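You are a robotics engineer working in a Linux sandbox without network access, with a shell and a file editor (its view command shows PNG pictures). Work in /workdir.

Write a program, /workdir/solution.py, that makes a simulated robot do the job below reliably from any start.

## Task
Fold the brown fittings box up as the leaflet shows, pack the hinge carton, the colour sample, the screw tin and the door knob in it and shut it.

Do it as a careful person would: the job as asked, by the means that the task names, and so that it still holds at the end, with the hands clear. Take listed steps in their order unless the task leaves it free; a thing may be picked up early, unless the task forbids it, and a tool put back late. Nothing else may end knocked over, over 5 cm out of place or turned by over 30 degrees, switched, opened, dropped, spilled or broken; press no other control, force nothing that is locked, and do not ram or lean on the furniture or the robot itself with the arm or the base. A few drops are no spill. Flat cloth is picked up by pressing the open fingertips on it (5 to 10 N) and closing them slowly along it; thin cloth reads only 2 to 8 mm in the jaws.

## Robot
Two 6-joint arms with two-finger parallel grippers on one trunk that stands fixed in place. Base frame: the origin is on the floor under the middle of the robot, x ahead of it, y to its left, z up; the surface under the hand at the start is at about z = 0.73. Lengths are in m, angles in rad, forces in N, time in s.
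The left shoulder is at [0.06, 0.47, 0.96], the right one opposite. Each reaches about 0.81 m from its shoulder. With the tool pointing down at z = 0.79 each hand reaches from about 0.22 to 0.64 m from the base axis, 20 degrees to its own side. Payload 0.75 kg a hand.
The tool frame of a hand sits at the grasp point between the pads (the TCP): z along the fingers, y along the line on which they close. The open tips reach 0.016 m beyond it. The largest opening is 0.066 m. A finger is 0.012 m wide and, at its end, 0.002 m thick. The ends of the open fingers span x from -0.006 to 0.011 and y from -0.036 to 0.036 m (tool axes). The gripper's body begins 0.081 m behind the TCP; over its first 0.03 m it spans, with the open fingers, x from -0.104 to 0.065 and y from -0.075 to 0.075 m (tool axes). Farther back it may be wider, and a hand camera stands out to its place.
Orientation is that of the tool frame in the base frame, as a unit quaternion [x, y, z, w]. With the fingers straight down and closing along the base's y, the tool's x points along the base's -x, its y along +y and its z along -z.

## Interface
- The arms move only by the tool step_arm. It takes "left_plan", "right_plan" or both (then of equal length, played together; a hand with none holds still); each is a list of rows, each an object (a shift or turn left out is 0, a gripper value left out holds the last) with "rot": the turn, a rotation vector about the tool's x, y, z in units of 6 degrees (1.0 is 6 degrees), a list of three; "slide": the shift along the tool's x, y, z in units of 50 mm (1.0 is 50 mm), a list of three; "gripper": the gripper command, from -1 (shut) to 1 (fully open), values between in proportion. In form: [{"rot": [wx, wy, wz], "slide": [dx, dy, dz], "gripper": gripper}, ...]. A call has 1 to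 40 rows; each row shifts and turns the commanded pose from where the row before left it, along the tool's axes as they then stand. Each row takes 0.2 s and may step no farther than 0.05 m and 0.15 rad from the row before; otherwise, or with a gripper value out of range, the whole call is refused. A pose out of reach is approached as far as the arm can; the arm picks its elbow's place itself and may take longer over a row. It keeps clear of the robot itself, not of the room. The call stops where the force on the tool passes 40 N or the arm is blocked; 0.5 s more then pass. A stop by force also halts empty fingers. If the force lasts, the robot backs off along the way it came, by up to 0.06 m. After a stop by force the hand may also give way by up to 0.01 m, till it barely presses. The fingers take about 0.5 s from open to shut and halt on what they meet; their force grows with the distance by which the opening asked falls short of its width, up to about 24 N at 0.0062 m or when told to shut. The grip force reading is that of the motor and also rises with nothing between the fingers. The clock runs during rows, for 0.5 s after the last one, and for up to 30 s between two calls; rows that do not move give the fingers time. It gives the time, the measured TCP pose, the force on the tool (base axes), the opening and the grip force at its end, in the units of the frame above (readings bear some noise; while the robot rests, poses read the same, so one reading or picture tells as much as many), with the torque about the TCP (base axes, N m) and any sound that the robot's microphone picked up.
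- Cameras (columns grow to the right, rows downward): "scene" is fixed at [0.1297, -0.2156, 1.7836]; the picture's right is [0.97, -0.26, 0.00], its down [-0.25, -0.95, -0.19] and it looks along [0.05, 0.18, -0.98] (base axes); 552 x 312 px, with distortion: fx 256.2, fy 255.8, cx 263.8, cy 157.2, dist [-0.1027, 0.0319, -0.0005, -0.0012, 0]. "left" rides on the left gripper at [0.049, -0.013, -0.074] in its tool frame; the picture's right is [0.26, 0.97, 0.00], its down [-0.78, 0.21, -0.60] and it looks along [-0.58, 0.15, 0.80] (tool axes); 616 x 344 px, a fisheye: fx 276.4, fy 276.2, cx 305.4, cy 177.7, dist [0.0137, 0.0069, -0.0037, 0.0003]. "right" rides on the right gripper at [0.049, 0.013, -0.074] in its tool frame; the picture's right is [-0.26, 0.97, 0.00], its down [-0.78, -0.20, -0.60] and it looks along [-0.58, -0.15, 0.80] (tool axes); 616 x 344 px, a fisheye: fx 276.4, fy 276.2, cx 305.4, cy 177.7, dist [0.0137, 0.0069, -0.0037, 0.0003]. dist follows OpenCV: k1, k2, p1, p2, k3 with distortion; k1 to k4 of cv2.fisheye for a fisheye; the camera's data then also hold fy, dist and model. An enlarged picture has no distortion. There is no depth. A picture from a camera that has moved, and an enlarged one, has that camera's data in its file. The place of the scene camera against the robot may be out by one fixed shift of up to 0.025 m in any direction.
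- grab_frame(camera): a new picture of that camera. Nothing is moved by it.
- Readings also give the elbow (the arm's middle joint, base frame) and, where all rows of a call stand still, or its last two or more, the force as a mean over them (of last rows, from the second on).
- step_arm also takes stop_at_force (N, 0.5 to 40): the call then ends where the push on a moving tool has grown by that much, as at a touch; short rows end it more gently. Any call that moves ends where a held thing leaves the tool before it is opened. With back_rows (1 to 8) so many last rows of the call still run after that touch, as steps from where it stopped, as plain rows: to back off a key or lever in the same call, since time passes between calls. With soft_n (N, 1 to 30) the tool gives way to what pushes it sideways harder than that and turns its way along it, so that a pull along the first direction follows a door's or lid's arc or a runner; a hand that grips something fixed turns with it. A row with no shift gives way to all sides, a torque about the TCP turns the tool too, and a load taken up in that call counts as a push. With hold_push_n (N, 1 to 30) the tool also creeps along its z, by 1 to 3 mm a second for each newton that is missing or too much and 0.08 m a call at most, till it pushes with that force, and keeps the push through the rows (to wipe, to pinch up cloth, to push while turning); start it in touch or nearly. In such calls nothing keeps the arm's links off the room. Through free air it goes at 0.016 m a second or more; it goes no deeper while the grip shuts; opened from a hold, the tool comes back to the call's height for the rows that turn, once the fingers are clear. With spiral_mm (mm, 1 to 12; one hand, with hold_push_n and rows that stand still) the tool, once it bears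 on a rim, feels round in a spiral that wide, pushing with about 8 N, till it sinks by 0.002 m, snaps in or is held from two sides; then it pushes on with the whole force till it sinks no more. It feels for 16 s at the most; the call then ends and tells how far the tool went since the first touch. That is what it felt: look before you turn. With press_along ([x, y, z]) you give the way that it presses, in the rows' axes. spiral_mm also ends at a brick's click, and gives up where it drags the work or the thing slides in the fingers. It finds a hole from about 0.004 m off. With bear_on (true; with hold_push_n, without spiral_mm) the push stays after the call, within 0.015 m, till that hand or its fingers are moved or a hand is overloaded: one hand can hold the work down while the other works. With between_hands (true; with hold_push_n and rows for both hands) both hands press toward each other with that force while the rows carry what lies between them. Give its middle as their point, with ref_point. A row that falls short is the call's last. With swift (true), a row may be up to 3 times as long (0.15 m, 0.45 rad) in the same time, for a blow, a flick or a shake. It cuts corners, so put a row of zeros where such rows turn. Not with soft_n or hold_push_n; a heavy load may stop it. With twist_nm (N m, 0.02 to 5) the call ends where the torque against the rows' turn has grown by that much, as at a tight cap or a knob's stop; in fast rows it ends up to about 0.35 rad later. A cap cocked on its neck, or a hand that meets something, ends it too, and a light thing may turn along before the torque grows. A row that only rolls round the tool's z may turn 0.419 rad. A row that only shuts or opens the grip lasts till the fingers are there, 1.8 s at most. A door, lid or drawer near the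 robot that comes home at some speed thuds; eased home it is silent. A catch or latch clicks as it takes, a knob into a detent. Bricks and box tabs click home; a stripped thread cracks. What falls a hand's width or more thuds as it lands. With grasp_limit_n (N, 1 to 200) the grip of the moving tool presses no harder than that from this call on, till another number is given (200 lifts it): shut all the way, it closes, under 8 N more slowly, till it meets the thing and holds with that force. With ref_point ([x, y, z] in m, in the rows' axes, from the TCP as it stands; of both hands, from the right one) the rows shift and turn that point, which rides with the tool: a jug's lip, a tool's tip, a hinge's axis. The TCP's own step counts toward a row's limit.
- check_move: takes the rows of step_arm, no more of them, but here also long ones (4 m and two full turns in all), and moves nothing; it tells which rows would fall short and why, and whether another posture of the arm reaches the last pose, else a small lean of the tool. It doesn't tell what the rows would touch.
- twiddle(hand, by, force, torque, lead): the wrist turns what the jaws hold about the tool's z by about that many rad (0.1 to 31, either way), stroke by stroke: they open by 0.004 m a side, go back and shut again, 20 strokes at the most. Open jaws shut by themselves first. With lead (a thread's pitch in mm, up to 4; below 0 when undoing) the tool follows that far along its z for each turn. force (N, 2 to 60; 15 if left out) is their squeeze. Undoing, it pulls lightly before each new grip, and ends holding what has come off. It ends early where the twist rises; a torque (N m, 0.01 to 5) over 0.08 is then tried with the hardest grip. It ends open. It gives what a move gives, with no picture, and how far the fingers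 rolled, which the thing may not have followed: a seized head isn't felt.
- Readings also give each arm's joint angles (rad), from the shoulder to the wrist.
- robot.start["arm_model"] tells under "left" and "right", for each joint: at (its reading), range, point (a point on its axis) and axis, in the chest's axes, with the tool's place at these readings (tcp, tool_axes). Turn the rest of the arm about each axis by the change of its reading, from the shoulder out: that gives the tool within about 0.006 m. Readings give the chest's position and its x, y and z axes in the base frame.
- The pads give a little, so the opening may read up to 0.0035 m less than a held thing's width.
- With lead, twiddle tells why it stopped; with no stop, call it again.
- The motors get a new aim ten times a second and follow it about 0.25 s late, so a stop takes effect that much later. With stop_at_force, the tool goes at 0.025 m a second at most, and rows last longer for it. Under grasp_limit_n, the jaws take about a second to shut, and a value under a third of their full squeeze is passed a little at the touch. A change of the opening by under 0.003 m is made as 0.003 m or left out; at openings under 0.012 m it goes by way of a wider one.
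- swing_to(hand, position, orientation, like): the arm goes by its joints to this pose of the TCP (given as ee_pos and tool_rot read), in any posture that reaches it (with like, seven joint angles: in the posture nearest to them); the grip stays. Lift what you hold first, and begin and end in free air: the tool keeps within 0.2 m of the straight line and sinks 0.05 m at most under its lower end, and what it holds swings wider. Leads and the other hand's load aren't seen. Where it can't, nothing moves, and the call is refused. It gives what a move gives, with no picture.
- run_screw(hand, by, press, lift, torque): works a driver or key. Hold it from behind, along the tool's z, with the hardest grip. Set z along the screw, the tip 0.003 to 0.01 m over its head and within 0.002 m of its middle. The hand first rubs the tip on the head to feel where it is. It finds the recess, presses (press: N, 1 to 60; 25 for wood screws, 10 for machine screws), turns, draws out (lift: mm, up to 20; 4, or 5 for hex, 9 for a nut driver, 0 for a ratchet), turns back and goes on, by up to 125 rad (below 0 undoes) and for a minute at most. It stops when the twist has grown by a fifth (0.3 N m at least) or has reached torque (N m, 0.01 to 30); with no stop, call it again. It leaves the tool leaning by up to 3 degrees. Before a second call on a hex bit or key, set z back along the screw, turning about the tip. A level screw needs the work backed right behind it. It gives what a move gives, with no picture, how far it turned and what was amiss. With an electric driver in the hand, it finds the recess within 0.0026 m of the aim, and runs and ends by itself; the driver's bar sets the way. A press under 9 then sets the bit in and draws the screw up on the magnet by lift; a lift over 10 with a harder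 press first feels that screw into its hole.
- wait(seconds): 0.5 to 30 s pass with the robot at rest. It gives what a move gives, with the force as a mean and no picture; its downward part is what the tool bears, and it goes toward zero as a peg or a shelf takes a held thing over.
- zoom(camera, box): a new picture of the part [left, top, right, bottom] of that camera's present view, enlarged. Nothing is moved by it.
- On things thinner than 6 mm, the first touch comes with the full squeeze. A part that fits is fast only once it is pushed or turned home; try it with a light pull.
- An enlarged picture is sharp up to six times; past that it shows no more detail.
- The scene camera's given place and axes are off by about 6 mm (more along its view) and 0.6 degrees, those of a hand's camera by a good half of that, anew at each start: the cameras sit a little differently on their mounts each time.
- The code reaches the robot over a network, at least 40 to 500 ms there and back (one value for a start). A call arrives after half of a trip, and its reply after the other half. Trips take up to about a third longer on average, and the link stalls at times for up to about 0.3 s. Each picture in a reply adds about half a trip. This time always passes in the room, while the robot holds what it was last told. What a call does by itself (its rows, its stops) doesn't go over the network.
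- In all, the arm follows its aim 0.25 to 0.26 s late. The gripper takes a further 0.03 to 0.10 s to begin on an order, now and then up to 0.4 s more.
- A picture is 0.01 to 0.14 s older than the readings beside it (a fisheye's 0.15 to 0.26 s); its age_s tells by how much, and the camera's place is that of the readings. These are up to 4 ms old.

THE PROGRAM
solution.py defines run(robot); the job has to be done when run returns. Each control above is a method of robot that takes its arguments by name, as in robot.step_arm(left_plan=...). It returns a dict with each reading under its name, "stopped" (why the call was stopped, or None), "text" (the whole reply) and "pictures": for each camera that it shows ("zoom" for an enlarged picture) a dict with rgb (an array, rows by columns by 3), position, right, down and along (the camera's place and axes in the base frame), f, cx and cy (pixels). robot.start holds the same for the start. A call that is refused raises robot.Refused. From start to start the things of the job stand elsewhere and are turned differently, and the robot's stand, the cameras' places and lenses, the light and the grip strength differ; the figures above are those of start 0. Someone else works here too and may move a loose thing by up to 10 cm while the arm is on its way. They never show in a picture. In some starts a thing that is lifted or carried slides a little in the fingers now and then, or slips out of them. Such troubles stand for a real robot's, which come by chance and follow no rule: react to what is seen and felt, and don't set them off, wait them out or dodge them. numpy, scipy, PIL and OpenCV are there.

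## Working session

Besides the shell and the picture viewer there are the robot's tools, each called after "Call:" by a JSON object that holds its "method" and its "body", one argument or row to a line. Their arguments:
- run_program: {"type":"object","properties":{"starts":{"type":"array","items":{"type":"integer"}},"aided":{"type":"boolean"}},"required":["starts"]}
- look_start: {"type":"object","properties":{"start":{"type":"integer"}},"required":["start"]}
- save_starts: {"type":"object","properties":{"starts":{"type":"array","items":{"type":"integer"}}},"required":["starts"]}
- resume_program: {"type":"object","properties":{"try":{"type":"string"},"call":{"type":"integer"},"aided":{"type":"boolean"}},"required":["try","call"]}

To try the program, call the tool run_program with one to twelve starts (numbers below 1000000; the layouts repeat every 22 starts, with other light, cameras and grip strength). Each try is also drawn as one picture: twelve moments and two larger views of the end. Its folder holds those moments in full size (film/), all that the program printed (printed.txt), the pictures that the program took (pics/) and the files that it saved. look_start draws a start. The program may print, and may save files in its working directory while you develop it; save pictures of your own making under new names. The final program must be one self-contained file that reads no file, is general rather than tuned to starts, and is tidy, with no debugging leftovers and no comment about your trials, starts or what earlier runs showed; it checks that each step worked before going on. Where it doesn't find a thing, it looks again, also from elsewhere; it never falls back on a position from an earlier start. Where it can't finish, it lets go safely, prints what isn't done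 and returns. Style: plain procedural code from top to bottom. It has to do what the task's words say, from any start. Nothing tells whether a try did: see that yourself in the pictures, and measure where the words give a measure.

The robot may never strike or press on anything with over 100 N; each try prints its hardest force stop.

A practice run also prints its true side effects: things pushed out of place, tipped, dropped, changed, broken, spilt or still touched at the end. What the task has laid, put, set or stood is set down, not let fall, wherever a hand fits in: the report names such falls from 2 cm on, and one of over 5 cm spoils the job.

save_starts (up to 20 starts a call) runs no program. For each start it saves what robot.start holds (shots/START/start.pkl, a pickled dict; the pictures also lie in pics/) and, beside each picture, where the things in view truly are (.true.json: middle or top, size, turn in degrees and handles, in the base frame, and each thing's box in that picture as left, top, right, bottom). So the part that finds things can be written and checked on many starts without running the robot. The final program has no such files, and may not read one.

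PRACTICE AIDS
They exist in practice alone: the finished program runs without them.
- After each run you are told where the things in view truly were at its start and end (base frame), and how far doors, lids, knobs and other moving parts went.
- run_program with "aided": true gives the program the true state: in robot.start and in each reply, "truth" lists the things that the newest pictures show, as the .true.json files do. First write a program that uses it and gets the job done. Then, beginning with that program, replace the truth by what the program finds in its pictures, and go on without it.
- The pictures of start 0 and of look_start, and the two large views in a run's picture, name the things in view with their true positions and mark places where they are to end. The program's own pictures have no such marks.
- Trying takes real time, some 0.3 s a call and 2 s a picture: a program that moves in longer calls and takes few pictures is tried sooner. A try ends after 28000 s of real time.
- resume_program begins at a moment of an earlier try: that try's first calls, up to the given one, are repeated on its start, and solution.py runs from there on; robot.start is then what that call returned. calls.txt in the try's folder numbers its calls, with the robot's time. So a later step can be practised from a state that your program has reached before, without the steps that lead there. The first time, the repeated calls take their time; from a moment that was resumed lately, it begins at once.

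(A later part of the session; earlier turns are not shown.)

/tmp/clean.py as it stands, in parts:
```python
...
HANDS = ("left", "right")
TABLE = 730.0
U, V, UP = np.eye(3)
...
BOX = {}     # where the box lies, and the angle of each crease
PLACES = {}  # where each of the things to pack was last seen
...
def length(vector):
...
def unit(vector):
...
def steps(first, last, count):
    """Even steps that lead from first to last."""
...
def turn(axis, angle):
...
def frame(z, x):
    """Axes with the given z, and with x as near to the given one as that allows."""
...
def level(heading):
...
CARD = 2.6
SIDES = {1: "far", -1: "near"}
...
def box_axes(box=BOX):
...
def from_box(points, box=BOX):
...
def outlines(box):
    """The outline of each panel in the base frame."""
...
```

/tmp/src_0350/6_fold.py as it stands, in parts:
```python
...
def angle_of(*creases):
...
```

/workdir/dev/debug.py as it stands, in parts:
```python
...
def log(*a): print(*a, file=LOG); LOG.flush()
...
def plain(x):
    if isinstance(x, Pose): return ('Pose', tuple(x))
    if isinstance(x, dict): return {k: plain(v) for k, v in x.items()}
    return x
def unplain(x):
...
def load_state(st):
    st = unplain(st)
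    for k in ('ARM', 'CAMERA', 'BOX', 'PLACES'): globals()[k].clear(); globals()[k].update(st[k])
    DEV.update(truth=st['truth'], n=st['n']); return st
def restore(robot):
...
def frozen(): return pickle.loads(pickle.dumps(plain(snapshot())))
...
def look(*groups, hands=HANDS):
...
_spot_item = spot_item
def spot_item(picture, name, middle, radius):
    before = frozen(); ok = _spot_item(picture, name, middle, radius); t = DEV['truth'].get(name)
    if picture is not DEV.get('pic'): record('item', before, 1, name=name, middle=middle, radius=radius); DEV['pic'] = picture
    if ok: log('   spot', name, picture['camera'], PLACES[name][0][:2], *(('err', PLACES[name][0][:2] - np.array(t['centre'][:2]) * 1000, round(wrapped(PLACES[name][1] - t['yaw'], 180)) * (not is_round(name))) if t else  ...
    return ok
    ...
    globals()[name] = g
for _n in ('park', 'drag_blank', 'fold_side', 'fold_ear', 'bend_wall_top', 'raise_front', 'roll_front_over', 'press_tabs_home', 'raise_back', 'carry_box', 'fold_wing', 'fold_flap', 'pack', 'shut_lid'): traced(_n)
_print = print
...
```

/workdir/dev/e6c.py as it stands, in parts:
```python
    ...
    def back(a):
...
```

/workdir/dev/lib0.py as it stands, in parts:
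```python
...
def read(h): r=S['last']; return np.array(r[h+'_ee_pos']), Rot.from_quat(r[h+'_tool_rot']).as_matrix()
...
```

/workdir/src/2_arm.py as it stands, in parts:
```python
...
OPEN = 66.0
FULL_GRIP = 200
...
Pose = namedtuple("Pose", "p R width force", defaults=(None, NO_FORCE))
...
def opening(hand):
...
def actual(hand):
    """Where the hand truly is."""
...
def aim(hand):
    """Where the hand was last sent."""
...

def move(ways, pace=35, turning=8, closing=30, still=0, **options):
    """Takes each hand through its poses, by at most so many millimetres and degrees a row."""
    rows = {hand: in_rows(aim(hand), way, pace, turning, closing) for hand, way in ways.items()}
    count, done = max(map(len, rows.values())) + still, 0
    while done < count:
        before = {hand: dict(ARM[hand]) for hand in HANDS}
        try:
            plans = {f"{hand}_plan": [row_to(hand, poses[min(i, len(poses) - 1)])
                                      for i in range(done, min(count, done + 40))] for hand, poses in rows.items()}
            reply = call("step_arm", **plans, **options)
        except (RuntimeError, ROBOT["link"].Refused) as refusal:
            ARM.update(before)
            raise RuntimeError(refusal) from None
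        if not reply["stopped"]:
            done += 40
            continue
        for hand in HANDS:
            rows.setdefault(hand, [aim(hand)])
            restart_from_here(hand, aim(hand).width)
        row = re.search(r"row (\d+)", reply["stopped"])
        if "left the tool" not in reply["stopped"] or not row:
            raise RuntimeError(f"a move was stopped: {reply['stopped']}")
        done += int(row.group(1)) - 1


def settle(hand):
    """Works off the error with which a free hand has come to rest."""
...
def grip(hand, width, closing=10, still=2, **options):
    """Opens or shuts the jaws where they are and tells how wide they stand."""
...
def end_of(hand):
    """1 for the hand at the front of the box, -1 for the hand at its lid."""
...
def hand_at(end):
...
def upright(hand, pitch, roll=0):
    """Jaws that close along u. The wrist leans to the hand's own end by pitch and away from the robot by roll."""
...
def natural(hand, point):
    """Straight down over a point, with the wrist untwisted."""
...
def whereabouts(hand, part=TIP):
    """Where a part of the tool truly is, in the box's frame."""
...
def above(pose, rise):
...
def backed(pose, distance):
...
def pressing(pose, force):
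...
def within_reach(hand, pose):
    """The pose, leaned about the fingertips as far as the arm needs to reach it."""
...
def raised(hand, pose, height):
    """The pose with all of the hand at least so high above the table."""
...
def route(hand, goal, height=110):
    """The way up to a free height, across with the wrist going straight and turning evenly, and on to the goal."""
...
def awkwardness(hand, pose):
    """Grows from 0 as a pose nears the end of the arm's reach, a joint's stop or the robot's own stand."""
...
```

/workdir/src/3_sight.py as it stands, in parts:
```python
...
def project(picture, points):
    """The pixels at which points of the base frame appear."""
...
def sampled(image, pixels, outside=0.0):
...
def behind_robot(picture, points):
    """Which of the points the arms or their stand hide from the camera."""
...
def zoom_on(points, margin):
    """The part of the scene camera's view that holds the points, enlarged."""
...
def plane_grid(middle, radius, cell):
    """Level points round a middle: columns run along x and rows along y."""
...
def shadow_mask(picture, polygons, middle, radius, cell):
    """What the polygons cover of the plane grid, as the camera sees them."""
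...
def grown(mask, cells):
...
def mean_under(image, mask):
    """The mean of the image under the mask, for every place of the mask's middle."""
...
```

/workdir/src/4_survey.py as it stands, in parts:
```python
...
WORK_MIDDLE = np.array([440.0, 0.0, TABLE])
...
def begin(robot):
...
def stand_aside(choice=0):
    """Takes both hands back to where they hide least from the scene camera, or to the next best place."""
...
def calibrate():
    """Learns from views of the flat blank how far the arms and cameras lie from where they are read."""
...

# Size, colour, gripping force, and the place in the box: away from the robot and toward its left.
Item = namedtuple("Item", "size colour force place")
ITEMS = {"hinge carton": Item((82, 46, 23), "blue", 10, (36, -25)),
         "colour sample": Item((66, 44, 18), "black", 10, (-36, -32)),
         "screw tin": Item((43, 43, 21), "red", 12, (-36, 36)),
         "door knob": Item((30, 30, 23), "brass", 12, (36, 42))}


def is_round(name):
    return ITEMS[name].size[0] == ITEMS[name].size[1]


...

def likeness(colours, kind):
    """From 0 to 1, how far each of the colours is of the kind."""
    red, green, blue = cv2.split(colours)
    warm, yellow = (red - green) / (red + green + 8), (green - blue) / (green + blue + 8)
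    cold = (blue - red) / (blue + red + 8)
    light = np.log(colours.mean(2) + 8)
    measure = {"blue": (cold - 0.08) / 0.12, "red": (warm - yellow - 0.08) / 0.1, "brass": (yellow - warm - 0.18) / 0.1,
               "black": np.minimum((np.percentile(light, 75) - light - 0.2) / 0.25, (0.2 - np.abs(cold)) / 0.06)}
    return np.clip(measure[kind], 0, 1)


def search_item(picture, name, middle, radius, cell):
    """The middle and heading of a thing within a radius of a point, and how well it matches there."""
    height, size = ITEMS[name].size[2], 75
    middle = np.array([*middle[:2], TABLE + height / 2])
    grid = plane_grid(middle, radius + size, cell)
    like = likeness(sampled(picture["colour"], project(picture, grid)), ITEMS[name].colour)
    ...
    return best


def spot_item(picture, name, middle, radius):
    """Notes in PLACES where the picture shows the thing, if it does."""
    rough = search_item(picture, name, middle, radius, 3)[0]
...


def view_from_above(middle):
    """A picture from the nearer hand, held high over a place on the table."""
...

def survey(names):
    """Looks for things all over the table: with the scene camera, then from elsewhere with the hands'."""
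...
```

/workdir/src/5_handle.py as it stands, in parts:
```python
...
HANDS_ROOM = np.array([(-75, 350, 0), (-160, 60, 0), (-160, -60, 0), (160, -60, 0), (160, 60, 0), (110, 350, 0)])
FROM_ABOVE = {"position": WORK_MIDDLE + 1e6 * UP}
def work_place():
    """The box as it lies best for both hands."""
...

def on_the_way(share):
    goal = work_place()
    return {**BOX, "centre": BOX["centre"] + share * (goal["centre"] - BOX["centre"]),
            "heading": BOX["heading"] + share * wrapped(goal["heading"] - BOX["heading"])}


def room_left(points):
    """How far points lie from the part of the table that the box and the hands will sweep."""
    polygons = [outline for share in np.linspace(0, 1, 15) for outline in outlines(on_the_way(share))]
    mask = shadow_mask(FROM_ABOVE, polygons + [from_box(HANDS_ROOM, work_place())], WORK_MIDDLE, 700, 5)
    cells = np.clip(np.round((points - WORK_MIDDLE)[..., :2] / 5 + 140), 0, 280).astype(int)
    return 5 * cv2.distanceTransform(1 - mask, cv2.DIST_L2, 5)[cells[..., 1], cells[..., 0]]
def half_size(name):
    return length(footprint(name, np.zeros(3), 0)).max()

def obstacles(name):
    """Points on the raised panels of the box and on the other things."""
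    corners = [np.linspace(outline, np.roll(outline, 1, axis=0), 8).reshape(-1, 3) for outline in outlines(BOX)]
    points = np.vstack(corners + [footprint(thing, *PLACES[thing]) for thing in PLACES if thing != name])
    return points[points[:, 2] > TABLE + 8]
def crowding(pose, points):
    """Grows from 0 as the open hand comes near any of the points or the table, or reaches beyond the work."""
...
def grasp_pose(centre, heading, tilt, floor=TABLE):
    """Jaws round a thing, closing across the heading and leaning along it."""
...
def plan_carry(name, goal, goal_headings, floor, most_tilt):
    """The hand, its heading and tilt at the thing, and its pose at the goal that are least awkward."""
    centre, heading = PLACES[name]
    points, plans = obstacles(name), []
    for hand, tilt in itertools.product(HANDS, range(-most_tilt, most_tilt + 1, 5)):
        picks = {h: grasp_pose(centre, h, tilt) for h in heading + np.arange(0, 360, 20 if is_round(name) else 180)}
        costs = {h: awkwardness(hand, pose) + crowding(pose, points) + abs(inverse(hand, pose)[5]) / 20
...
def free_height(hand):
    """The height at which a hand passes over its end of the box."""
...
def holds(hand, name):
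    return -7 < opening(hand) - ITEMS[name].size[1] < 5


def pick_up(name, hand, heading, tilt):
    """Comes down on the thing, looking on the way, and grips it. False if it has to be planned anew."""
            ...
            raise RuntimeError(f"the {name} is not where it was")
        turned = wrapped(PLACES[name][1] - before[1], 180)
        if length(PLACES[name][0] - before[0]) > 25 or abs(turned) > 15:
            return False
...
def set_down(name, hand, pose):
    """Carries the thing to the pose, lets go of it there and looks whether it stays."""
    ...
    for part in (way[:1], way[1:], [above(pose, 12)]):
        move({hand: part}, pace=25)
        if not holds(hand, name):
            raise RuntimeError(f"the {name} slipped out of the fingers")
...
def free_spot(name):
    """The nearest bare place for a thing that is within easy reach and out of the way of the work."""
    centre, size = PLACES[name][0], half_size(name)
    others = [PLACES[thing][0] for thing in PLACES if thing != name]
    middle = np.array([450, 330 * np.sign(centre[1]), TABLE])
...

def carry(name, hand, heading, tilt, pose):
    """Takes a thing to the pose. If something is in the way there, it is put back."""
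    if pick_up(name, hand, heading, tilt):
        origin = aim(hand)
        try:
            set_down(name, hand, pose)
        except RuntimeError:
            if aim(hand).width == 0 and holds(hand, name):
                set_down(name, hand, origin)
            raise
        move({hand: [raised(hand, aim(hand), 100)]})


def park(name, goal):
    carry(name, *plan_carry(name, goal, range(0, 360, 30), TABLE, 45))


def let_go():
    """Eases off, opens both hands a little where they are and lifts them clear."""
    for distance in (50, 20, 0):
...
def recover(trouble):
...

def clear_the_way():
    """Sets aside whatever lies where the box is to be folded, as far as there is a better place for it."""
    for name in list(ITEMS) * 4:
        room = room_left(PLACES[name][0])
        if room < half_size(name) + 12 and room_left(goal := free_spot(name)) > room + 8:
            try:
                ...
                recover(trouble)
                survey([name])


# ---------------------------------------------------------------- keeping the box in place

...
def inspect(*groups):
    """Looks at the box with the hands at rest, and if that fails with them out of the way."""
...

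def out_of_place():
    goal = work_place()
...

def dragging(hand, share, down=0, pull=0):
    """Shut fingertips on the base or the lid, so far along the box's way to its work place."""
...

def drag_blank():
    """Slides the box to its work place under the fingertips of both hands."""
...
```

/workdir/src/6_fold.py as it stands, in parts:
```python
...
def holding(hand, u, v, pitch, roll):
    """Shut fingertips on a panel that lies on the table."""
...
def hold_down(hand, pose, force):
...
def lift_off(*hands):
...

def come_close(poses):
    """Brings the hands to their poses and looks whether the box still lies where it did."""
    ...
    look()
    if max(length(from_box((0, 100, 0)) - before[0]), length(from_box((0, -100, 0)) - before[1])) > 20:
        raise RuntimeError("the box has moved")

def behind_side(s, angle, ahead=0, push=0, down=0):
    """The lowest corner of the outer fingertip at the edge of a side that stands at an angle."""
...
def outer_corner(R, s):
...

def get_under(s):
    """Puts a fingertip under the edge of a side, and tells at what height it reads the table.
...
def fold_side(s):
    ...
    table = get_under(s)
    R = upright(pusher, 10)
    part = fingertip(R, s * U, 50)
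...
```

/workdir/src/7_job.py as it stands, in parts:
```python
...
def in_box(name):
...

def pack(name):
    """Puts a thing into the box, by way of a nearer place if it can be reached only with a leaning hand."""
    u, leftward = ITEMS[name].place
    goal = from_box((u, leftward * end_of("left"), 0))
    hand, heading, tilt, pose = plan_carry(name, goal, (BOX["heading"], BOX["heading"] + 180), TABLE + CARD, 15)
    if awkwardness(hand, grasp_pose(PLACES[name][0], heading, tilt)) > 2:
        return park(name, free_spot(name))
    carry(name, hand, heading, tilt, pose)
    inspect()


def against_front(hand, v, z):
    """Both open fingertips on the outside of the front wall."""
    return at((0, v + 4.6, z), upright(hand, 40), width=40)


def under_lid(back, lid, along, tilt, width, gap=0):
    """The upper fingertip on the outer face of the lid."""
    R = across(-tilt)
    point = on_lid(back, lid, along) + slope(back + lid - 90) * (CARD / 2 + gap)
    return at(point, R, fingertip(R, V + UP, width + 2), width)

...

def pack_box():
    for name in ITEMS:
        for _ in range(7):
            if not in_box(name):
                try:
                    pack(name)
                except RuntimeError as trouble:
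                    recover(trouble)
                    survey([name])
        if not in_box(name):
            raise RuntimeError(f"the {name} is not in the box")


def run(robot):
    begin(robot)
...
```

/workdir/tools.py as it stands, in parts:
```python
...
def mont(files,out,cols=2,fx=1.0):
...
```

```bash
cd /workdir; cp -r src /tmp/src_1650; python3 - <<'P'
import re
def sub(f,a,b):
    s=open(f).read(); assert s.count(a)==1,(f,a,s.count(a)); open(f,'w').write(s.replace(a,b))
def between(f,a,b,new):
    s=open(f).read(); i=s.index(a); j=s.index(b,i) if b else len(s); open(f,'w').write(s[:i]+new+s[j:])

# ---- move: a carried thing that leaves the fingers ends the move
f='src/2_arm.py'
sub(f,'''def move(ways, pace=35, turning=8, closing=30, still=0, **options):
    """Takes each hand through its poses, by at most so many millimetres and degrees a row."""
''','''def move(ways, pace=35, turning=8, closing=30, still=0, carrying=False, **options):
    """Takes each hand through its poses, by at most so many millimetres and degrees a row.

    It goes on when card that is being folded leaves the fingers, but not when a carried thing does.
    """
''')
sub(f,'''        if "left the tool" not in reply["stopped"] or not row:''','''        if carrying or "left the tool" not in reply["stopped"] or not row:''')

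# ---- things in any way of resting
f='src/4_survey.py'
between(f,'def is_round(name):','def likeness(','''# Where a thing is, and its length, width and height as it rests there.
Place = namedtuple("Place", "centre heading size")


def is_round(size):
    return size[0] == size[1]


def ways_to_rest(name):
    """The sizes of a thing that lies flat, stands on its edge or stands on its end. The knob may lie as it likes."""
    long, wide, high = ITEMS[name].size
    return list(dict.fromkeys([(long, wide, high), (long, high, wide), (wide, high, long)]))[:3 if long > 40 else 1]


def footprint(centre, heading, size):
    if is_round(size):
        return centre + np.array([level(a) for a in range(0, 360, 20)]) * size[0] / 2
    corners = np.array([(1, 1, 0), (-1, 1, 0), (-1, -1, 0), (1, -1, 0)]) * size / 2
    return centre + corners @ turn(UP, -heading)


''')
between(f,'def search_item(','def view_from_above(','''def search_item(picture, name, size, middle, radius, cell):
    """How well a thing matches the picture at its best within a radius of a point, and its place there."""
    middle, window = np.array([*middle[:2], TABLE + size[2] / 2]), 75
    grid = plane_grid(middle, radius + window, cell)
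    like = likeness(sampled(picture["colour"], project(picture, grid)), ITEMS[name].colour)
    allowed = (length(grid - middle) <= radius) & (grid[..., 0] > 190) & ~behind_robot(picture, grid)
    best = -1.0, Place(middle, 0.0, size)
    for heading in [0] if is_round(size) else np.arange(0, 180, 3 * cell):
        layers = [footprint(middle + UP * size[2] * t, heading, size) for t in np.linspace(-0.5, 0.5, 9)]
        mask = shadow_mask(picture, layers, middle, window, cell)
        rim = mask & grown(1 - mask, 9 / cell)
        score = mean_under(like, rim) - mean_under(like, grown(mask, 9 / cell) - mask)
        if ITEMS[name].colour == "black":  # it bears a white label
            label = shadow_mask(picture, [middle + (layers[-1] - middle) * (0.35, 0.35, 1)], middle, window, cell)
            score -= 0.3 * mean_under(like, label)
        score = np.where(allowed, score, -1)
        if score.max() > best[0]:
            best = score.max(), Place(grid.reshape(-1, 3)[score.argmax()], float(heading), size)
    return best


def spot_item(picture, name, middle, radius, fallen=False):
    """Notes in PLACES where the picture shows the thing, if it does. Unless it has fallen, it lies flat."""
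    found = []
    for size in ways_to_rest(name)[:3 if fallen else 1]:
        rough = search_item(picture, name, size, middle, radius, 3)[1]
        found.append(search_item(picture, name, size, rough.centre, 12, 1))
    score, place = max(found, key=lambda match: match[0])
    if score > 0.45:
        PLACES[name] = place
    return score > 0.45


''')

f='src/5_handle.py'
s=open(f).read()
s=s.replace('PLACES[name][0]','PLACES[name].centre').replace('PLACES[thing][0]','PLACES[thing].centre').replace('PLACES[name][1]','PLACES[name].heading').replace('before[0]','before.centre').replace('before[1]','before.heading')
open(f,'w').write(s)
sub(f,'length(footprint(name, np.zeros(3), 0)).max()','length(footprint(np.zeros(3), 0, ITEMS[name].size)).max()')
sub(f,'footprint(thing, *PLACES[thing])','footprint(*PLACES[thing])')
sub(f,'    centre, heading = PLACES[name]\n','    centre, heading, size = PLACES[name]\n')
sub(f,'20 if is_round(name) else 180','20 if is_round(size) else 180')
sub(f,'''def on_the_way(share):
    goal = work_place()
''','''def on_the_way(goal, share):
''')
sub(f,'''    polygons = [outline for share in np.linspace(0, 1, 15) for outline in outlines(on_the_way(share))]
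    mask = shadow_mask(FROM_ABOVE, polygons + [from_box(HANDS_ROOM, work_place())], WORK_MIDDLE, 700, 5)
''','''    goal = work_place()
    polygons = [outline for share in np.linspace(0, 1, 15) for outline in outlines(on_the_way(goal, share))]
    mask = shadow_mask(FROM_ABOVE, polygons + [from_box(HANDS_ROOM, goal)], WORK_MIDDLE, 700, 5)
''')
sub(f,'''    return -7 < opening(hand) - ITEMS[name].size[1] < 5
''','''    return ITEMS[name].narrowest - 7 < opening(hand) < ITEMS[name].size[1] + 5
''')
sub(f,'''        move({hand: part}, pace=25)
''','''        move({hand: part}, pace=25, carrying=True)
''')
between(f,'def carry(name','def park(','''def carry(name, hand, heading, tilt, pose):
    """Takes a thing to the pose and tells whether it did. If something is in the way there, it is put back."""
    if not pick_up(name, hand, heading, tilt):
        return False
    origin = aim(hand)
    try:
        set_down(name, hand, pose)
    except RuntimeError:
        if aim(hand).width == 0 and holds(hand, name):
            set_down(name, hand, origin)
        raise
    finally:
        if aim(hand).width == 0:
            PLACES[name] = PLACES[name]._replace(centre=actual(hand).p)
    move({hand: [raised(hand, aim(hand), 100)]})
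    return True


''')
sub(f,'''def clear_the_way():''','''def lay_flat(name):
    """Tips a thing that stands on its edge over, with shut fingertips against its top."""
    centre, heading, (_, thin, high) = PLACES[name]
    points, plans = obstacles(name), []
    for hand, push, facing in itertools.product(HANDS, (heading + 90, heading - 90), (heading, heading + 180)):
        way = [within_reach(hand, Pose(centre + ahead * level(push) + (high / 2 + z) * UP, frame(-UP, level(facing)), 0))
               for ahead, z in ((-thin / 2 - 20, 1), (-thin / 2 - 4, 1), (thin / 2 + 12, 11))]
        landing = centre + (thin + high) / 2 * level(push)
        cost = sum(awkwardness(hand, pose) + crowding(pose, points) for pose in way) + length(landing - WORK_MIDDLE) / 100
        plans.append((cost + max(0, 60 - length(points - landing).min(initial=60)) / 8, hand, way))
    _, hand, way = min(plans, key=lambda plan: plan[0])
    move({hand: route(hand, above(way[0], 50), max(110, free_height(hand))) + way[:1]}, pace=20, grasp_limit_n=FULL_GRIP)
    settle(hand)
    move({hand: way[1:] + [above(way[-1], 20)]}, pace=5)


def retrieve(name):
    """Looks for a thing round the place where it was last known, then all over the table, and has it lie flat."""
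    for _ in range(5):
        stand_aside()
        last = np.array([*PLACES[name].centre[:2], TABLE])
        scene = zoom_on(last[None], 200)
        if not any(spot_item(picture, name, last, 150, fallen=True) for picture in (view_from_above(last), scene)):
            survey([name])
        if PLACES[name].size == ITEMS[name].size:
            return stand_aside()
        lay_flat(name)
    raise RuntimeError(f"the {name} does not come to lie flat")


def clear_the_way():''')
sub(f,'''                survey([name])


# ---------------------------------------------------------------- keeping''','''                retrieve(name)


# ---------------------------------------------------------------- keeping''')
between(f,'def dragging(','def drag_blank(','''def dragging(hand, goal, share, down=0, pull=0):
    """Shut fingertips on the base or the lid, so far along the box's way to the goal."""
    flat = 0, 40 if end_of(hand) > 0 else -215, CARD
    point, ahead = (from_box(flat, on_the_way(goal, share + t)) for t in (0, 0.01))
    pose = within_reach(hand, Pose(point + 16 * UP, natural(hand, point), 0, pull * unit(ahead - point) - down * UP))
    return pose._replace(p=pose.p + UP * 6 * length(pose.R[:2, 2]))


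''')
between(f,'def drag_blank(',None,'''def drag_blank(goal):
    """Slides the box to the goal under the fingertips of both hands."""
    come_close({hand: above(dragging(hand, goal, 0), 70) for hand in HANDS})
    first = {hand: dragging(hand, goal, 0) for hand in HANDS}
    move({hand: [above(pose, 10)] for hand, pose in first.items()})
    move({hand: [pose, pressing(pose, -12 * UP)] for hand, pose in first.items()}, pace=4, still=1)
    way = {hand: length(dragging(hand, goal, 1).p - pose.p) for hand, pose in first.items()}
    shares = steps(0, 1, int(max(way.values()) / 7) + 3)
    move({hand: [dragging(hand, goal, share, 12, min(8, way[hand])) for share in shares] for hand in HANDS}, still=2)
    move({hand: [actual(hand)._replace(force=-2 * UP)] for hand in HANDS}, still=1)
    move({hand: [above(aim(hand), 12)] for hand in HANDS}, pace=6)
    BOX.update(centre=goal["centre"], heading=goal["heading"])
    inspect()


''')
s=open('src/6_fold.py').read(); i=s.index('def come_close('); j=s.index('def behind_side('); cc=s[i:j]; open('src/6_fold.py','w').write(s[:i]+s[j:])
sub(f,'def out_of_place():',cc+'def out_of_place():')

f='src/4_survey.py'
between(f,'# Size, colour','# Where a thing is','''# Size, least width in the jaws, colour, gripping force, and the place in the box: away from the robot and to its left.
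Item = namedtuple("Item", "size narrowest colour force place")
ITEMS = {"hinge carton": Item((82, 46, 23), 46, "blue", 10, (36, -25)),
         "colour sample": Item((66, 44, 18), 44, "black", 10, (-36, -32)),
         "screw tin": Item((43, 43, 21), 43, "red", 12, (-36, 36)),
         "door knob": Item((30, 30, 23), 16, "brass", 12, (36, 42))}

''')

f='src/6_fold.py'
between(f,'def get_under(s):','    R = upright(pusher, 10)','''def touch_table(s):
    """Puts a fingertip down just beyond the edge of a side, and tells at what height it reads the table."""
    hand = hand_at(1)
    move({hand: [above(behind_side(s, 0, -7), 8)]}, pace=15)
    settle(hand)
    move({hand: [behind_side(s, 0, -7, 0, 4)]}, pace=4, still=1)
    return whereabouts(hand, outer_corner(aim(hand).R, s))[2]


def take_up(s):
    """Presses a fingertip against the edge of a flat side and takes it up by friction, while the other hand holds."""
    pusher, holder = hand_at(1), hand_at(-1)
    held = aim(holder)
    touch_table(s)
    pushes = 4, 4, 9, 9, 9, 14, 14
    move({pusher: [behind_side(s, 0, 0, push, 4) for push in pushes],
          holder: [held._replace(force=held.force + box_axes() @ U * s * push / 2) for push in pushes]}, pace=3, still=1)
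    short = np.clip(142.5 - s * whereabouts(pusher, outer_corner(aim(pusher).R, s))[0], 0, 6)
    move({pusher: [behind_side(s, 0, short, 14, 10)]}, still=1)
    move({pusher: [behind_side(s, angle, short, push, down) for angle, push, down in (
        (0, 14, 5), (4, 14, 2), (12, 14, 1), (20, 14, 2), (30, 14, 3), (48, 12, 4))]}, pace=2.5, still=10)
    move({pusher: [behind_side(s, 48, -8), behind_side(s, 25, -16)], holder: [held]}, pace=10, still=2)
    look({f"{SIDES[s]} side": (0, 50)})


def fold_side(s):
    """Raises a side and presses it so far over that it springs back to upright."""
    name, pusher, holder = f"{SIDES[s]} side", hand_at(1), hand_at(-1)
    stay = (55, 0, 40, 12) if s < 0 else (-52, 0, 40, 0)
    come_close({holder: above(holding(holder, *stay), 70), pusher: above(behind_side(s, 0, -7), 70)})
    hold_down(holder, holding(holder, *stay), 24)
    for _ in range(3):
        if angle_of(name) < 11:
            take_up(s)
    bent = angle_of(name)
    if bent < 11:  # the table's edge may be catching the fingertip, so the box is moved a little
        lift_off(*HANDS)
        return drag_blank({**work_place(), "centre": BOX["centre"] + np.copysign(13, 397 - BOX["centre"][0]) * U})
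    table = touch_table(s)
    move({pusher: [above(behind_side(s, 0, -7), 3), above(behind_side(s, bent), -3 * bent ** 0.5)]}, pace=10)
''')

f='src/7_job.py'
sub(f,'PLACES[name][0])\n    return','PLACES[name].centre)\n    return')
sub(f,'drag_blank()','drag_blank(work_place())')
between(f,'def pack(name):','def against_front(','''def pack(name):
    """Sets a thing down in the box and tells whether it did.

    A thing that only a leaning hand can reach is first brought nearer. One that has fallen into the box is taken up
    and set down anew, if there is room for the fingers.
    """
    u, leftward = ITEMS[name].place
    goal = from_box((u, leftward * end_of("left"), 0))
    hand, heading, tilt, pose = plan_carry(name, goal, (BOX["heading"], BOX["heading"] + 180), TABLE + CARD, 15)
    grasp = grasp_pose(PLACES[name].centre, heading, tilt)
    if in_box(name) and crowding(grasp, obstacles(name)) > 1.8:
        return True
    if awkwardness(hand, grasp) > 2:
        park(name, free_spot(name))
    elif carry(name, hand, heading, tilt, pose):
        inspect()
        return in_box(name)
    return False


''')
between(f,'def pack_box():','def run(','''def pack_box():
    for name in ITEMS:
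        for _ in range(7):
            try:
                if pack(name):
                    break
            except RuntimeError as trouble:
                recover(trouble)
                retrieve(name)
        if not in_box(name):
            raise RuntimeError(f"the {name} is not in the box")


''')
P
awk 'length>120{print FILENAME":"FNR": "length}' src/*.py; grep -n "PLACES\[[a-z]*\]\[" src/*.py dev/debug.py | cut -c1-120; grep -n "is_round" dev/*.py | cut -c1-80
```

```text
src/5_handle.py:188: 121
src/5_handle.py:191: 122
src/5_handle.py:194: 121
src/6_fold.py:44: 121
dev/debug.py:100:    if ok: log('   spot', name, picture['camera'], PLACES[name][0][:2], *(('err', PLACES[name][0][:2] -
dev/debug.py:100:    if ok: log('   spot', name, picture['camera'], PLACES[name]
```

```bash
cd /workdir; python3 - <<'P'
def sub(f,a,b):
    s=open(f).read(); assert s.count(a)==1,(f,a,s.count(a)); open(f,'w').write(s.replace(a,b))
def between(f,a,b,new):
    s=open(f).read(); i=s.index(a); j=s.index(b,i) if b else len(s); open(f,'w').write(s[:i]+new+s[j:])
f='src/4_survey.py'
between(f,'# Size, least','# Where a thing is','''# Size, colour, gripping force, and the place in the box: away from the robot and toward its left.
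Item = namedtuple("Item", "size colour force place")
ITEMS = {"hinge carton": Item((82, 46, 23), "blue", 10, (36, -25)),
         "colour sample": Item((66, 44, 18), "black", 10, (-36, -32)),
         "screw tin": Item((43, 43, 21), "red", 12, (-36, 36)),
         "door knob": Item((30, 30, 23), "brass", 12, (36, 42))}

''')
between(f,'def ways_to_rest(','def footprint(','''def ways_to_rest(name):
    """The sizes of a thing that lies flat and, unless it is round, that stands on its edge or on its end."""
    long, wide, high = flat = ITEMS[name].size
    return [flat] if is_round(flat) else [flat, (long, high, wide), (wide, high, long)]


''')
sub(f,'ways_to_rest(name)[:3 if fallen else 1]','ways_to_rest(name) if fallen else [ITEMS[name].size]')
f='src/5_handle.py'
sub(f,'''    return ITEMS[name].narrowest - 7 < opening(hand) < ITEMS[name].size[1] + 5
''','''    """Whether the jaws stand as wide as the thing. A round thing may be held any way up."""
    size = ITEMS[name].size
    return (10 if is_round(size) else size[1] - 7) < opening(hand) < size[1] + 5
''')
sub(f,'''        if aim(hand).width == 0 and holds(hand, name):
            set_down(name, hand, origin)
        raise
    finally:
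        if aim(hand).width == 0:
            PLACES[name] = PLACES[name]._replace(centre=actual(hand).p)
''','''        if aim(hand).width == 0:
            PLACES[name] = PLACES[name]._replace(centre=actual(hand).p)
            if holds(hand, name):
                set_down(name, hand, origin)
        raise
''')
between(f,'def lay_flat(','def retrieve(','''def lay_flat(name):
    """Tips a thing that stands on its edge over, with shut fingertips against its top."""
    centre, heading, (_, thin, high) = PLACES[name]
    points, plans = obstacles(name), []
    for hand, push, facing in itertools.product(HANDS, (heading + 90, heading - 90), (heading, heading + 180)):
        R, landing = frame(-UP, level(facing)), centre + (thin + high) / 2 * level(push)
        way = [within_reach(hand, Pose(centre + ahead * level(push) + (high / 2 + rise) * UP, R, 0))
               for ahead, rise in ((-thin / 2 - 20, 1), (-thin / 2 - 4, 1), (thin / 2 + 12, 11))]
        cost = sum(awkwardness(hand, pose) + crowding(pose, points) for pose in way)
        cost += length(landing - WORK_MIDDLE) / 100 - length(points - landing).min(initial=60) / 8
        plans.append((cost, hand, way))
    _, hand, way = min(plans, key=lambda plan: plan[0])
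    move({hand: route(hand, above(way[0], 50), max(110, free_height(hand)))}, grasp_limit_n=FULL_GRIP)
    move({hand: way[:1]}, pace=15)
    settle(hand)
    move({hand: way[1:] + [above(way[-1], 20)]}, pace=5)


''')
f='src/6_fold.py'
sub(f,'''    pushes = 4, 4, 9, 9, 9, 14, 14
    move({pusher: [behind_side(s, 0, 0, push, 4) for push in pushes],
          holder: [held._replace(force=held.force + box_axes() @ U * s * push / 2) for push in pushes]}, pace=3, still=1)
''','''    pushes, against = (4, 4, 9, 9, 9, 14, 14), s * box_axes() @ U / 2
    move({pusher: [behind_side(s, 0, 0, push, 4) for push in pushes],
          holder: [held._replace(force=held.force + push * against) for push in pushes]}, pace=3, still=1)
''')
f='dev/debug.py'
sub(f,'''def spot_item(picture, name, middle, radius):
    before = frozen(); ok = _spot_item(picture, name, middle, radius)''','''def spot_item(picture, name, middle, radius, fallen=False):
    before = frozen(); ok = _spot_item(picture, name, middle, radius, fallen)''')
sub(f,"* (not is_round(name))) if t else ()))","* (not is_round(PLACES[name].size))) if t else ()), *([PLACES[name].size, t and t['centre'][2]] if fallen else []))")
sub(f,"    if isinstance(x, Pose): return ('Pose', tuple(x))\n","    if isinstance(x, Pose): return ('Pose', tuple(x))\n    if isinstance(x, Place): return tuple(x)\n")
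sub(f,"    DEV.update(truth=st['truth'], n=st['n']); return st","    PLACES.update({n: Place(*(*p, ITEMS[n].size)[:3]) for n, p in PLACES.items()})\n    DEV.update(truth=st['truth'], n=st['n']); return st")
sub(f,"for _n in ('park', ","for _n in ('park', 'lay_flat', 'retrieve', ")
P
awk 'length>120{print FILENAME":"FNR": "length}' src/*.py
cat > dev/t7.py <<'P'
def tumble(name, mode):
    hand, heading, tilt, _ = plan_carry(name, PLACES[name].centre, range(0, 360, 30), TABLE, 0 if mode != 'end' else 0)
    c = PLACES[name].centre
    if mode == 'end':
        best = min(((h, hd, sg) for h in HANDS for hd in PLACES[name].heading + np.arange(0, 360, 30 if is_round(ITEMS[name].size) else 180) for sg in (1, -1)),
                   key=lambda x: awkwardness(x[0], grasp_pose(c, x[1], 40 * x[2])) + awkwardness(x[0], above(grasp_pose(c, x[1], -45 * x[2]), 40)) + crowding(grasp_pose(c, x[1], 40 * x[2]), obstacles(name)))
        hand, heading, sg = best
        pick_up(name, hand, heading, 40 * sg)
        p = aim(hand); end = above(grasp_pose(PLACES[name].centre, heading, -48 * sg), ITEMS[name].size[0] / 2 - 6)
        move({hand: [above(p, 70), above(end, 40), end]}, pace=12)
    else:
        pick_up(name, hand, heading, 0)
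        p = aim(hand); R = min((p.R @ turn(U, a) for a in (68, -68)), key=lambda R: awkwardness(hand, Pose(p.p + 40 * UP, R)))
        move({hand: [above(p, 70), Pose(p.p + 70 * UP, R), Pose(p.p + 30 * UP, R)]}, pace=12)
    grip(hand, OPEN, closing=20)
    move({hand: [backed(aim(hand), 50), above(backed(aim(hand), 50), 60)]}, pace=15)
def trial(robot):
    begin(robot); calibrate(); survey(ITEMS)
    odd = int(robot.start['truth'][0]['centre'][0] * 1000) % 2
    for name, mode in zip(ITEMS, ('edge', 'end', 'end', 'edge') if odd else ('end', 'edge', 'edge', 'end')):
        try:
            tumble(name, mode); log('tumbled', name, mode)
            retrieve(name)
            park(name, PLACES[name].centre); log('parked', name)
        except RuntimeError as e:
            log('FAILED', e); let_go(); stand_aside()
P
./mk.sh dev/t7.py; python3 -c "import solution"; rm -f log.txt
```

```text
(no output)
```

Call:
{"method": "run_program", "body": {
  "starts": [125,127,129],
  "aided": true
}}

```text
start 125: the program ran to its end; ended at 420 s after 196 calls; force stops 0; side effects: none; picture: runs/084_start125/film.png
truly, at the start (base frame, m): brown fittings box middle [0.398, 0.07, 0.731], turned -17.0 degrees; hinge carton middle [0.493, -0.29, 0.741], turned 0.0 degrees; brown fittings box inside top [0.399, 0.072, 0.733], turned -17.0 degrees; colour sample middle [0.373, -0.345, 0.739], turned -113.0 degrees; screw tin middle [0.429, 0.47, 0.74], turned -33.0 degrees; door knob middle [0.279, 0.425, 0.741], turned 146.0 degrees; brown fittings box left back ear middle [0.32, 0.212, 0.731], turned to 0.0 degrees (shut 90.0, open 0.0); brown fittings box back wall middle [0.431, 0.177, 0.731], turned to -0.0 degrees (shut 90.0, open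 0.0); brown fittings box left lid wing middle [0.362, 0.314, 0.731], turned to 0.0 degrees (shut 90.0, open 0.0); brown fittings box left side middle [0.286, 0.105, 0.731], turned to 0.0 degrees (shut 90.0, open 0.0); brown fittings box lid middle [0.463, 0.279, 0.731], turned to 0.0 degrees (shut 90.0, open 0.0); brown fittings box right back ear middle [0.543, 0.142, 0.731], turned to 0.0 degrees (shut 90.0, open 0.0); brown fittings box left front ear middle [0.253, -0.003, 0.731], turned to -0.0 degrees (shut 90.0, open 0.0); brown fittings box right lid wing middle [0.566, 0.251, 0.731], turned to 0.0 degrees (shut 90.0, open 0.0); brown fittings box wall top middle [0.356, -0.065, 0.731], turned to -0.0 degrees (shut 90.0, open 0.0); brown fittings box inner wall middle [0.347, -0.092, 0.731], turned to -0.0 degrees (shut 90.0, open 0.0)
truly, at the end (base frame, m): brown fittings box middle [0.398, 0.07, 0.731], turned -17.0 degrees; hinge carton middle [0.541, -0.288, 0.741], turned -121.0 degrees; brown fittings box inside top [0.399, 0.071, 0.733], turned -17.0 degrees; colour sample middle [0.406, -0.349, 0.739], turned -151.0 degrees; screw tin middle [0.422, 0.429, 0.742], turned -40.0 degrees; door knob middle [0.278, 0.421, 0.744], turned 169.0 degrees; brown fittings box left side middle [0.286, 0.105, 0.732], turned to 0.0 degrees (shut 90.0, open 0.0); brown fittings box left back ear middle [0.32, 0.211, 0.732], turned to 0.0 degrees (shut 90.0, open 0.0); brown fittings box left front ear middle [0.253, -0.003, 0.732], turned to 0.0 degrees (shut 90.0, open 0.0); brown fittings box inner wall middle [0.347, -0.092, 0.731], turned to -0.0 degrees (shut 90.0, open 0.0); brown fittings box wall top middle [0.356, -0.065, 0.732], turned to -0.0 degrees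 (shut 90.0, open 0.0); brown fittings box left lid wing middle [0.362, 0.314, 0.732], turned to 0.0 degrees (shut 90.0, open 0.0); brown fittings box front wall middle [0.365, -0.037, 0.732], turned to -0.0 degrees (shut 90.0, open 0.0)
truly, parts that move: brown fittings box left back ear turns from 90 (shut) to 0 (open) degrees: 0 at the start, 0 to 0 on the way, 0 at the end; brown fittings box back wall turns from 90 (shut) to 0 (open) degrees: -0 at the start, -0 to -0 on the way, -0 at the end; brown fittings box left lid wing turns from 90 (shut) to 0 (open) degrees: 0 at the start, 0 to 0 on the way, 0 at the end; brown fittings box left side turns from 90 (shut) to 0 (open) degrees: 0 at the start, 0 to 0 on the way, 0 at the end; brown fittings box lid turns from 90 (shut) to 0 (open) degrees: 0 at the start, 0 to 0 on the way, 0 at the end; brown fittings box right back ear turns from 90 (shut) to 0 (open) degrees: 0 at the start, 0 to 0 on the way, -0 at the end; brown fittings box left front ear turns from 90 (shut) to 0 (open) degrees: -0 at the start, -0 to -0 on the way, 0 at the end; brown fittings box right lid wing turns from 90 (shut) to 0 (open) degrees: 0 at the start, 0 to 0 on the way, -0 at the end

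start 127: the program ran to its end; ended at 302 s after 143 calls; force stops 0; side effects: kit sample was dropped, not set down; kit knob was dropped, not set down; colour sample was let fall 7 cm into its place; door knob was let fall 7 cm into its place; picture: runs/084_start127/film.png
truly, at the start (base frame, m): brown fittings box middle [0.45, 0.001, 0.731], turned 2.0 degrees; hinge carton middle [0.543, -0.343, 0.741], turned -22.0 degrees; brown fittings box inside top [0.45, 0.002, 0.733], turned 2.0 degrees; colour sample middle [0.399, -0.352, 0.739], turned -62.0 degrees; screw tin middle [0.363, 0.417, 0.74], turned 93.0 degrees; door knob middle [0.479, 0.399, 0.741], turned -15.0 degrees; brown fittings box lid middle [0.442, 0.22, 0.731], turned to 0.0 degrees (shut 90.0, open 0.0); brown fittings box left lid wing middle [0.335, 0.219, 0.731], turned to 0.0 degrees (shut 90.0, open 0.0); brown fittings box lid flap middle [0.438, 0.322, 0.731], turned to 0.0 degrees (shut 90.0, open 0.0); brown fittings box back wall middle [0.446, 0.113, 0.731], turned to -0.0 degrees (shut 90.0, open 0.0); brown fittings box left back ear middle [0.329, 0.108, 0.731], turned to 0.0 degrees (shut 90.0, open 0.0); brown fittings box right lid wing middle [0.548, 0.227, 0.731], turned to 0.0 degrees (shut 90.0, open 0.0); brown fittings box left front ear middle [0.338, -0.116, 0.731], turned to -0.0 degrees (shut 90.0, open 0.0); brown fittings box right back ear middle [0.563, 0.117, 0.731], turned to 0.0 degrees (shut 90.0, open 0.0); brown fittings box left side middle [0.333, -0.004, 0.731], turned to 0.0 degrees (shut 90.0, open 0.0); brown fittings box front wall middle [0.455, -0.111, 0.731], turned to -0.0 degrees (shut 90.0, open 0.0)
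truly, at the end (base frame, m): 
truly, parts that move: brown fittings box lid turns from 90 (shut) to 0 (open) degrees: 0 at the start, 0 to 0 on the way, 0 at the end; brown fittings box left lid wing turns from 90 (shut) to 0 (open) degrees: 0 at the start, 0 to 0 on the way, 0 at the end; brown fittings box lid flap turns from 90 (shut) to 0 (open) degrees: 0 at the start, 0 to 0 on the way, 0 at the end; brown fittings box back wall turns from 90 (shut) to 0 (open) degrees: -0 at the start, -0 to -0 on the way, -0 at the end; brown fittings box left back ear turns from 90 (shut) to 0 (open) degrees: 0 at the start, 0 to 0 on the way, 0 at the end; brown fittings box right lid wing turns from 90 (shut) to 0 (open) degrees: 0 at the start, 0 to 0 on the way, 0 at the end; brown fittings box left front ear turns from 90 (shut) to 0 (open) degrees: -0 at the start, -0 to -0 on the way, -0 at the end; brown fittings box right back ear turns from 90 (shut) to 0 (open) degrees: 0 at the start, 0 to 0 on the way, 0 at the end

start 129: the program ran to its end; ended at 273 s after 134 calls; force stops 0; side effects: none; picture: runs/084_start129/film.png
truly, at the start (base frame, m): brown fittings box middle [0.435, 0.098, 0.731], turned -175.0 degrees; hinge carton middle [0.612, -0.325, 0.741], turned 136.0 degrees; brown fittings box inside top [0.436, 0.097, 0.733], turned -175.0 degrees; colour sample middle [0.377, -0.427, 0.739], turned -26.0 degrees; screw tin middle [0.292, 0.348, 0.74], turned -79.0 degrees; door knob middle [0.602, 0.325, 0.741], turned 171.0 degrees; brown fittings box right lid wing middle [0.35, -0.133, 0.731], turned to 0.0 degrees (shut 90.0, open 0.0); brown fittings box lid middle [0.456, -0.12, 0.731], turned to 0.0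 degrees (shut 90.0, open 0.0); brown fittings box lid flap middle [0.466, -0.222, 0.731], turned to 0.0 degrees (shut 90.0, open 0.0); brown fittings box right back ear middle [0.329, -0.024, 0.731], turned to 0.0 degrees (shut 90.0, open 0.0); brown fittings box back wall middle [0.446, -0.014, 0.731], turned to -0.0 degrees (shut 90.0, open 0.0); brown fittings box left lid wing middle [0.563, -0.113, 0.731], turned to 0.0 degrees (shut 90.0, open 0.0); brown fittings box right front ear middle [0.308, 0.199, 0.731], turned to -0.0 degrees (shut 90.0, open 0.0); brown fittings box right side middle [0.319, 0.087, 0.731], turned to 0.0 degrees (shut 90.0, open 0.0); brown fittings box left back ear middle [0.562, -0.002, 0.731], turned to 0.0 degrees (shut 90.0, open 0.0); brown fittings box front wall middle [0.425, 0.21, 0.731], turned to -0.0 degrees (shut 90.0, open 0.0)
truly, at the end (base frame, m): brown fittings box middle [0.435, 0.098, 0.731], turned -175.0 degrees; hinge carton middle [0.609, -0.327, 0.741], turned 135.0 degrees; brown fittings box inside top [0.436, 0.097, 0.733], turned -175.0 degrees; colour sample middle [0.346, -0.41, 0.739], turned -179.0 degrees; screw tin middle [0.274, 0.317, 0.74], turned -68.0 degrees; door knob middle [0.6, 0.327, 0.741], turned 170.0 degrees; brown fittings box right front ear middle [0.308, 0.199, 0.731], turned to -0.0 degrees (shut 90.0, open 0.0); brown fittings box right side middle [0.319, 0.087, 0.731], turned to 0.0 degrees (shut 90.0, open 0.0); brown fittings box right lid wing middle [0.35, -0.133, 0.731], turned to 0.0 degrees (shut 90.0, open 0.0); brown fittings box right back ear middle [0.329, -0.024, 0.731], turned to 0.0 degrees (shut 90.0, open 0.0)
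truly, parts that move: brown fittings box right lid wing turns from 90 (shut) to 0 (open) degrees: 0 at the start, 0 to 0 on the way, 0 at the end; brown fittings box lid turns from 90 (shut) to 0 (open) degrees: 0 at the start, 0 to 0 on the way, 0 at the end; brown fittings box lid flap turns from 90 (shut) to 0 (open) degrees: 0 at the start, 0 to 0 on the way, 0 at the end; brown fittings box right back ear turns from 90 (shut) to 0 (open) degrees: 0 at the start, 0 to 0 on the way, 0 at the end; brown fittings box back wall turns from 90 (shut) to 0 (open) degrees: -0 at the start, -0 to -0 on the way, -0 at the end; brown fittings box left lid wing turns from 90 (shut) to 0 (open) degrees: 0 at the start, 0 to 0 on the way, 0 at the end; brown fittings box right front ear turns from 90 (shut) to 0 (open) degrees: -0 at the start, -0 to -0 on the way, -0 at the end; brown fittings box right side turns from 90 (shut) to 0 (open) degrees: 0 at the start, 0 to 0 on the way, 0 at the end
```

```bash
cd /workdir; for d in runs/084_*; do echo $d; sed -n '/tumbled/,$p' $d/log.txt | cut -c1-130; done
```

```text
runs/084_start125
tumbled hinge carton end
>> retrieve_hingecarton call 45 t89
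   spot hinge carton right [ 493. -279.] err [8. 7.] -89 (46, 23, 82) 0.771
>> lay_flat_hingecarton call 49 t99
   spot hinge carton right [ 550. -281.] err [9. 8.] 1 (82, 46, 23) 0.741
>> park_hingecarton call 59 t132
   spot hinge carton right [ 549. -283.] err [8. 6.] 1
   spot hinge carton right [ 549. -283.] err [8. 6.] 1
   spot hinge carton right [ 550. -281.] err [9. 7.] 1
parked hinge carton
   spot colour sample right [ 382. -340.] err [9. 5.] 2
   spot colour sample right [ 382. -340.] err [9. 5.] 2
tumbled colour sample edge
>> retrieve_coloursample call 87 t186
   spot colour sample right [ 420. -342.] err [9. 5.] 2 (66, 44, 18) 0.739
>> park_coloursample call 92 t200
   spot colour sample right [ 420. -341.] err [9. 6.] 2
   spot colour sample right [ 420. -342.] err [9. 5.] 2
   spot colour sample right [ 416. -343.] err [10.  6.] 1
parked colour sample
   spot screw tin left [426. 474.] err [-3.  4.] 0
   spot screw tin left [427. 475.] err [-2.  5.] 0
tumbled screw tin edge
>> retrieve_screwtin call 123 t255
   spot screw tin left [421. 432.] err [-1.  4.] 0 (43, 43, 21) 0.742
>> park_screwtin call 128 t273
   spot screw tin left [420. 433.] err [-2.  5.] 0
   spot screw tin left [420. 433.] err [-2.  5.] 0
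   spot screw tin left [420. 433.] err [-2.  4.] 0
parked screw tin
   spot door knob left [275. 432.] err [-4.  7.] 0
   spot door knob left [275. 433.] err [-4.  8.] 0
tumbled door knob end
>> retrieve_doorknob call 160 t330
FAILED not to be found: door knob
END t420 calls 196 cpu 21
runs/084_start127
tumbled hinge carton end
>> retrieve_hingecarton call 44 t83
   spot hinge carton right [ 546. -337.] err [-2.  2.] -90 (46, 23, 82) 0.771
>> lay_flat_hingecarton call 48 t93
   spot hinge carton right [ 496. -312.] err [-2.  1.] 0 (82, 46, 23) 0.741
>> park_hingecarton call 59 t127
   spot hinge carton right [ 495. -313.] err [-3.  0.] 0
   spot hinge carton right [ 494. -312.] err [-4.  1.] 0
   spot hinge carton right [ 501. -310.] err [-3.  1.] 1
parked hinge carton
   spot colour sample right [ 396. -351.] err [-3.  1.] 2
   spot colour sample right [ 396. -352.] err [-3.  0.] -1
tumbled colour sample edge
>> retrieve_coloursample call 88 t179
   spot colour sample scene [ 348. -394.] err [-51. -42.] 8
>> park_coloursample call 96 t199
FAILED the colour sample is not where it was
   spot screw tin left [361. 415.] err [-2. -2.] 0
   spot screw tin left [360. 415.] err [-3. -2.] 0
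FAILED the screw tin was missed
   spot door knob left [474. 392.] err [-5. -7.] 0
   spot door knob left [477. 399.] err [-2.  0.] 0
tumbled door knob end
>> retrieve_doorknob call 127 t266
   spot door knob scene [507. 434.] err [28. 35.] 0 (30, 30, 23) 0.741
>> park_doorknob call 132 t278
   spot door knob left [508. 435.] err [29. 36.] 0
   spot door knob left [507. 435.] err [28. 36.] 0
FAILED the door knob was missed
END t302 calls 143 cpu 23
runs/084_start129
tumbled colour sample end
>> retrieve_coloursample call 56 t110
   spot colour sample right [ 380. -428.] err [0. 0.] -4 (44, 18, 66) 0.763
>> lay_flat_coloursample call 60 t120
   spot colour sample right [ 345. -411.] err [ 2. -1.] -1 (66, 44, 18) 0.739
>> park_coloursample call 71 t154
   spot colour sample right [ 346. -410.] err [3. 0.] -1
   spot colour sample right [ 345. -409.] err [2. 1.] -1
   spot colour sample right [ 349. -409.] err [3. 1.] -1
parked colour sample
   spot screw tin left [300. 361.] err [ 8. 13.] 0
   spot screw tin left [300. 363.] err [ 8. 15.] 0
tumbled screw tin end
>> retrieve_screwtin call 99 t208
   spot screw tin left [275. 315.] err [ 2. -2.] 0 (43, 43, 21) 0.74
>> park_screwtin call 104 t222
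   spot screw tin left [275. 315.] err [ 2. -2.] 0
   spot screw tin left [274. 316.] err [ 1. -1.] 0
   spot screw tin left [276. 315.] err [ 2. -2.] 0
parked screw tin
   spot door knob left [602. 324.] err [ 0. -1.] 0
   spot door knob left [602. 321.] err [ 0. -4.] 0
FAILED the left arm cannot reach where it has to go
END t273 calls 134 cpu 17
```

```bash
cd /workdir; for s in 125 127; do ls runs/084_start$s/pics | grep png | tail -32 | tr '\n' ' '; echo; done
```

```text
079_right.png 082_right.png 095_right.png 099_right.png 101_right.png 113_zoom.png 115_right.png 119_right.png 121_right.png 136_right.png 139_left.png 141_left.png 154_zoom.png 156_left.png 160_left.png 162_left.png 179_left.png 183_left.png 185_left.png 195_zoom.png 197_left.png 200_zoom.png 201_zoom.png 202_zoom.png 204_left.png 207_left.png 211_left.png 214_left.png 217_right.png 221_right.png 224_right.png 228_right.png 
026_right.png 029_left.png 030_right.png 033_left.png 034_right.png 037_zoom.png 039_zoom.png 040_zoom.png 043_right.png 045_right.png 058_zoom.png 060_right.png 071_zoom.png 074_right.png 078_right.png 080_right.png 096_right.png 100_right.png 102_right.png 112_zoom.png 114_right.png 117_zoom.png 118_zoom.png 121_right.png 129_left.png 131_left.png 142_left.png 144_left.png 157_zoom.png 159_left.png 162_left.png 165_left.png 
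```

```bash
cd /workdir; python3 - <<'P'
from tools import *
mont(['runs/084_start125/pics/%s.png'%n for n in ('156_left','162_left','195_zoom','197_left')]+['runs/084_start127/pics/%s.png'%n for n in ('112_zoom','114_right','121_right','159_left','165_left')],'view/a.png',3,0.75)
P
```

```text
(no output)
```

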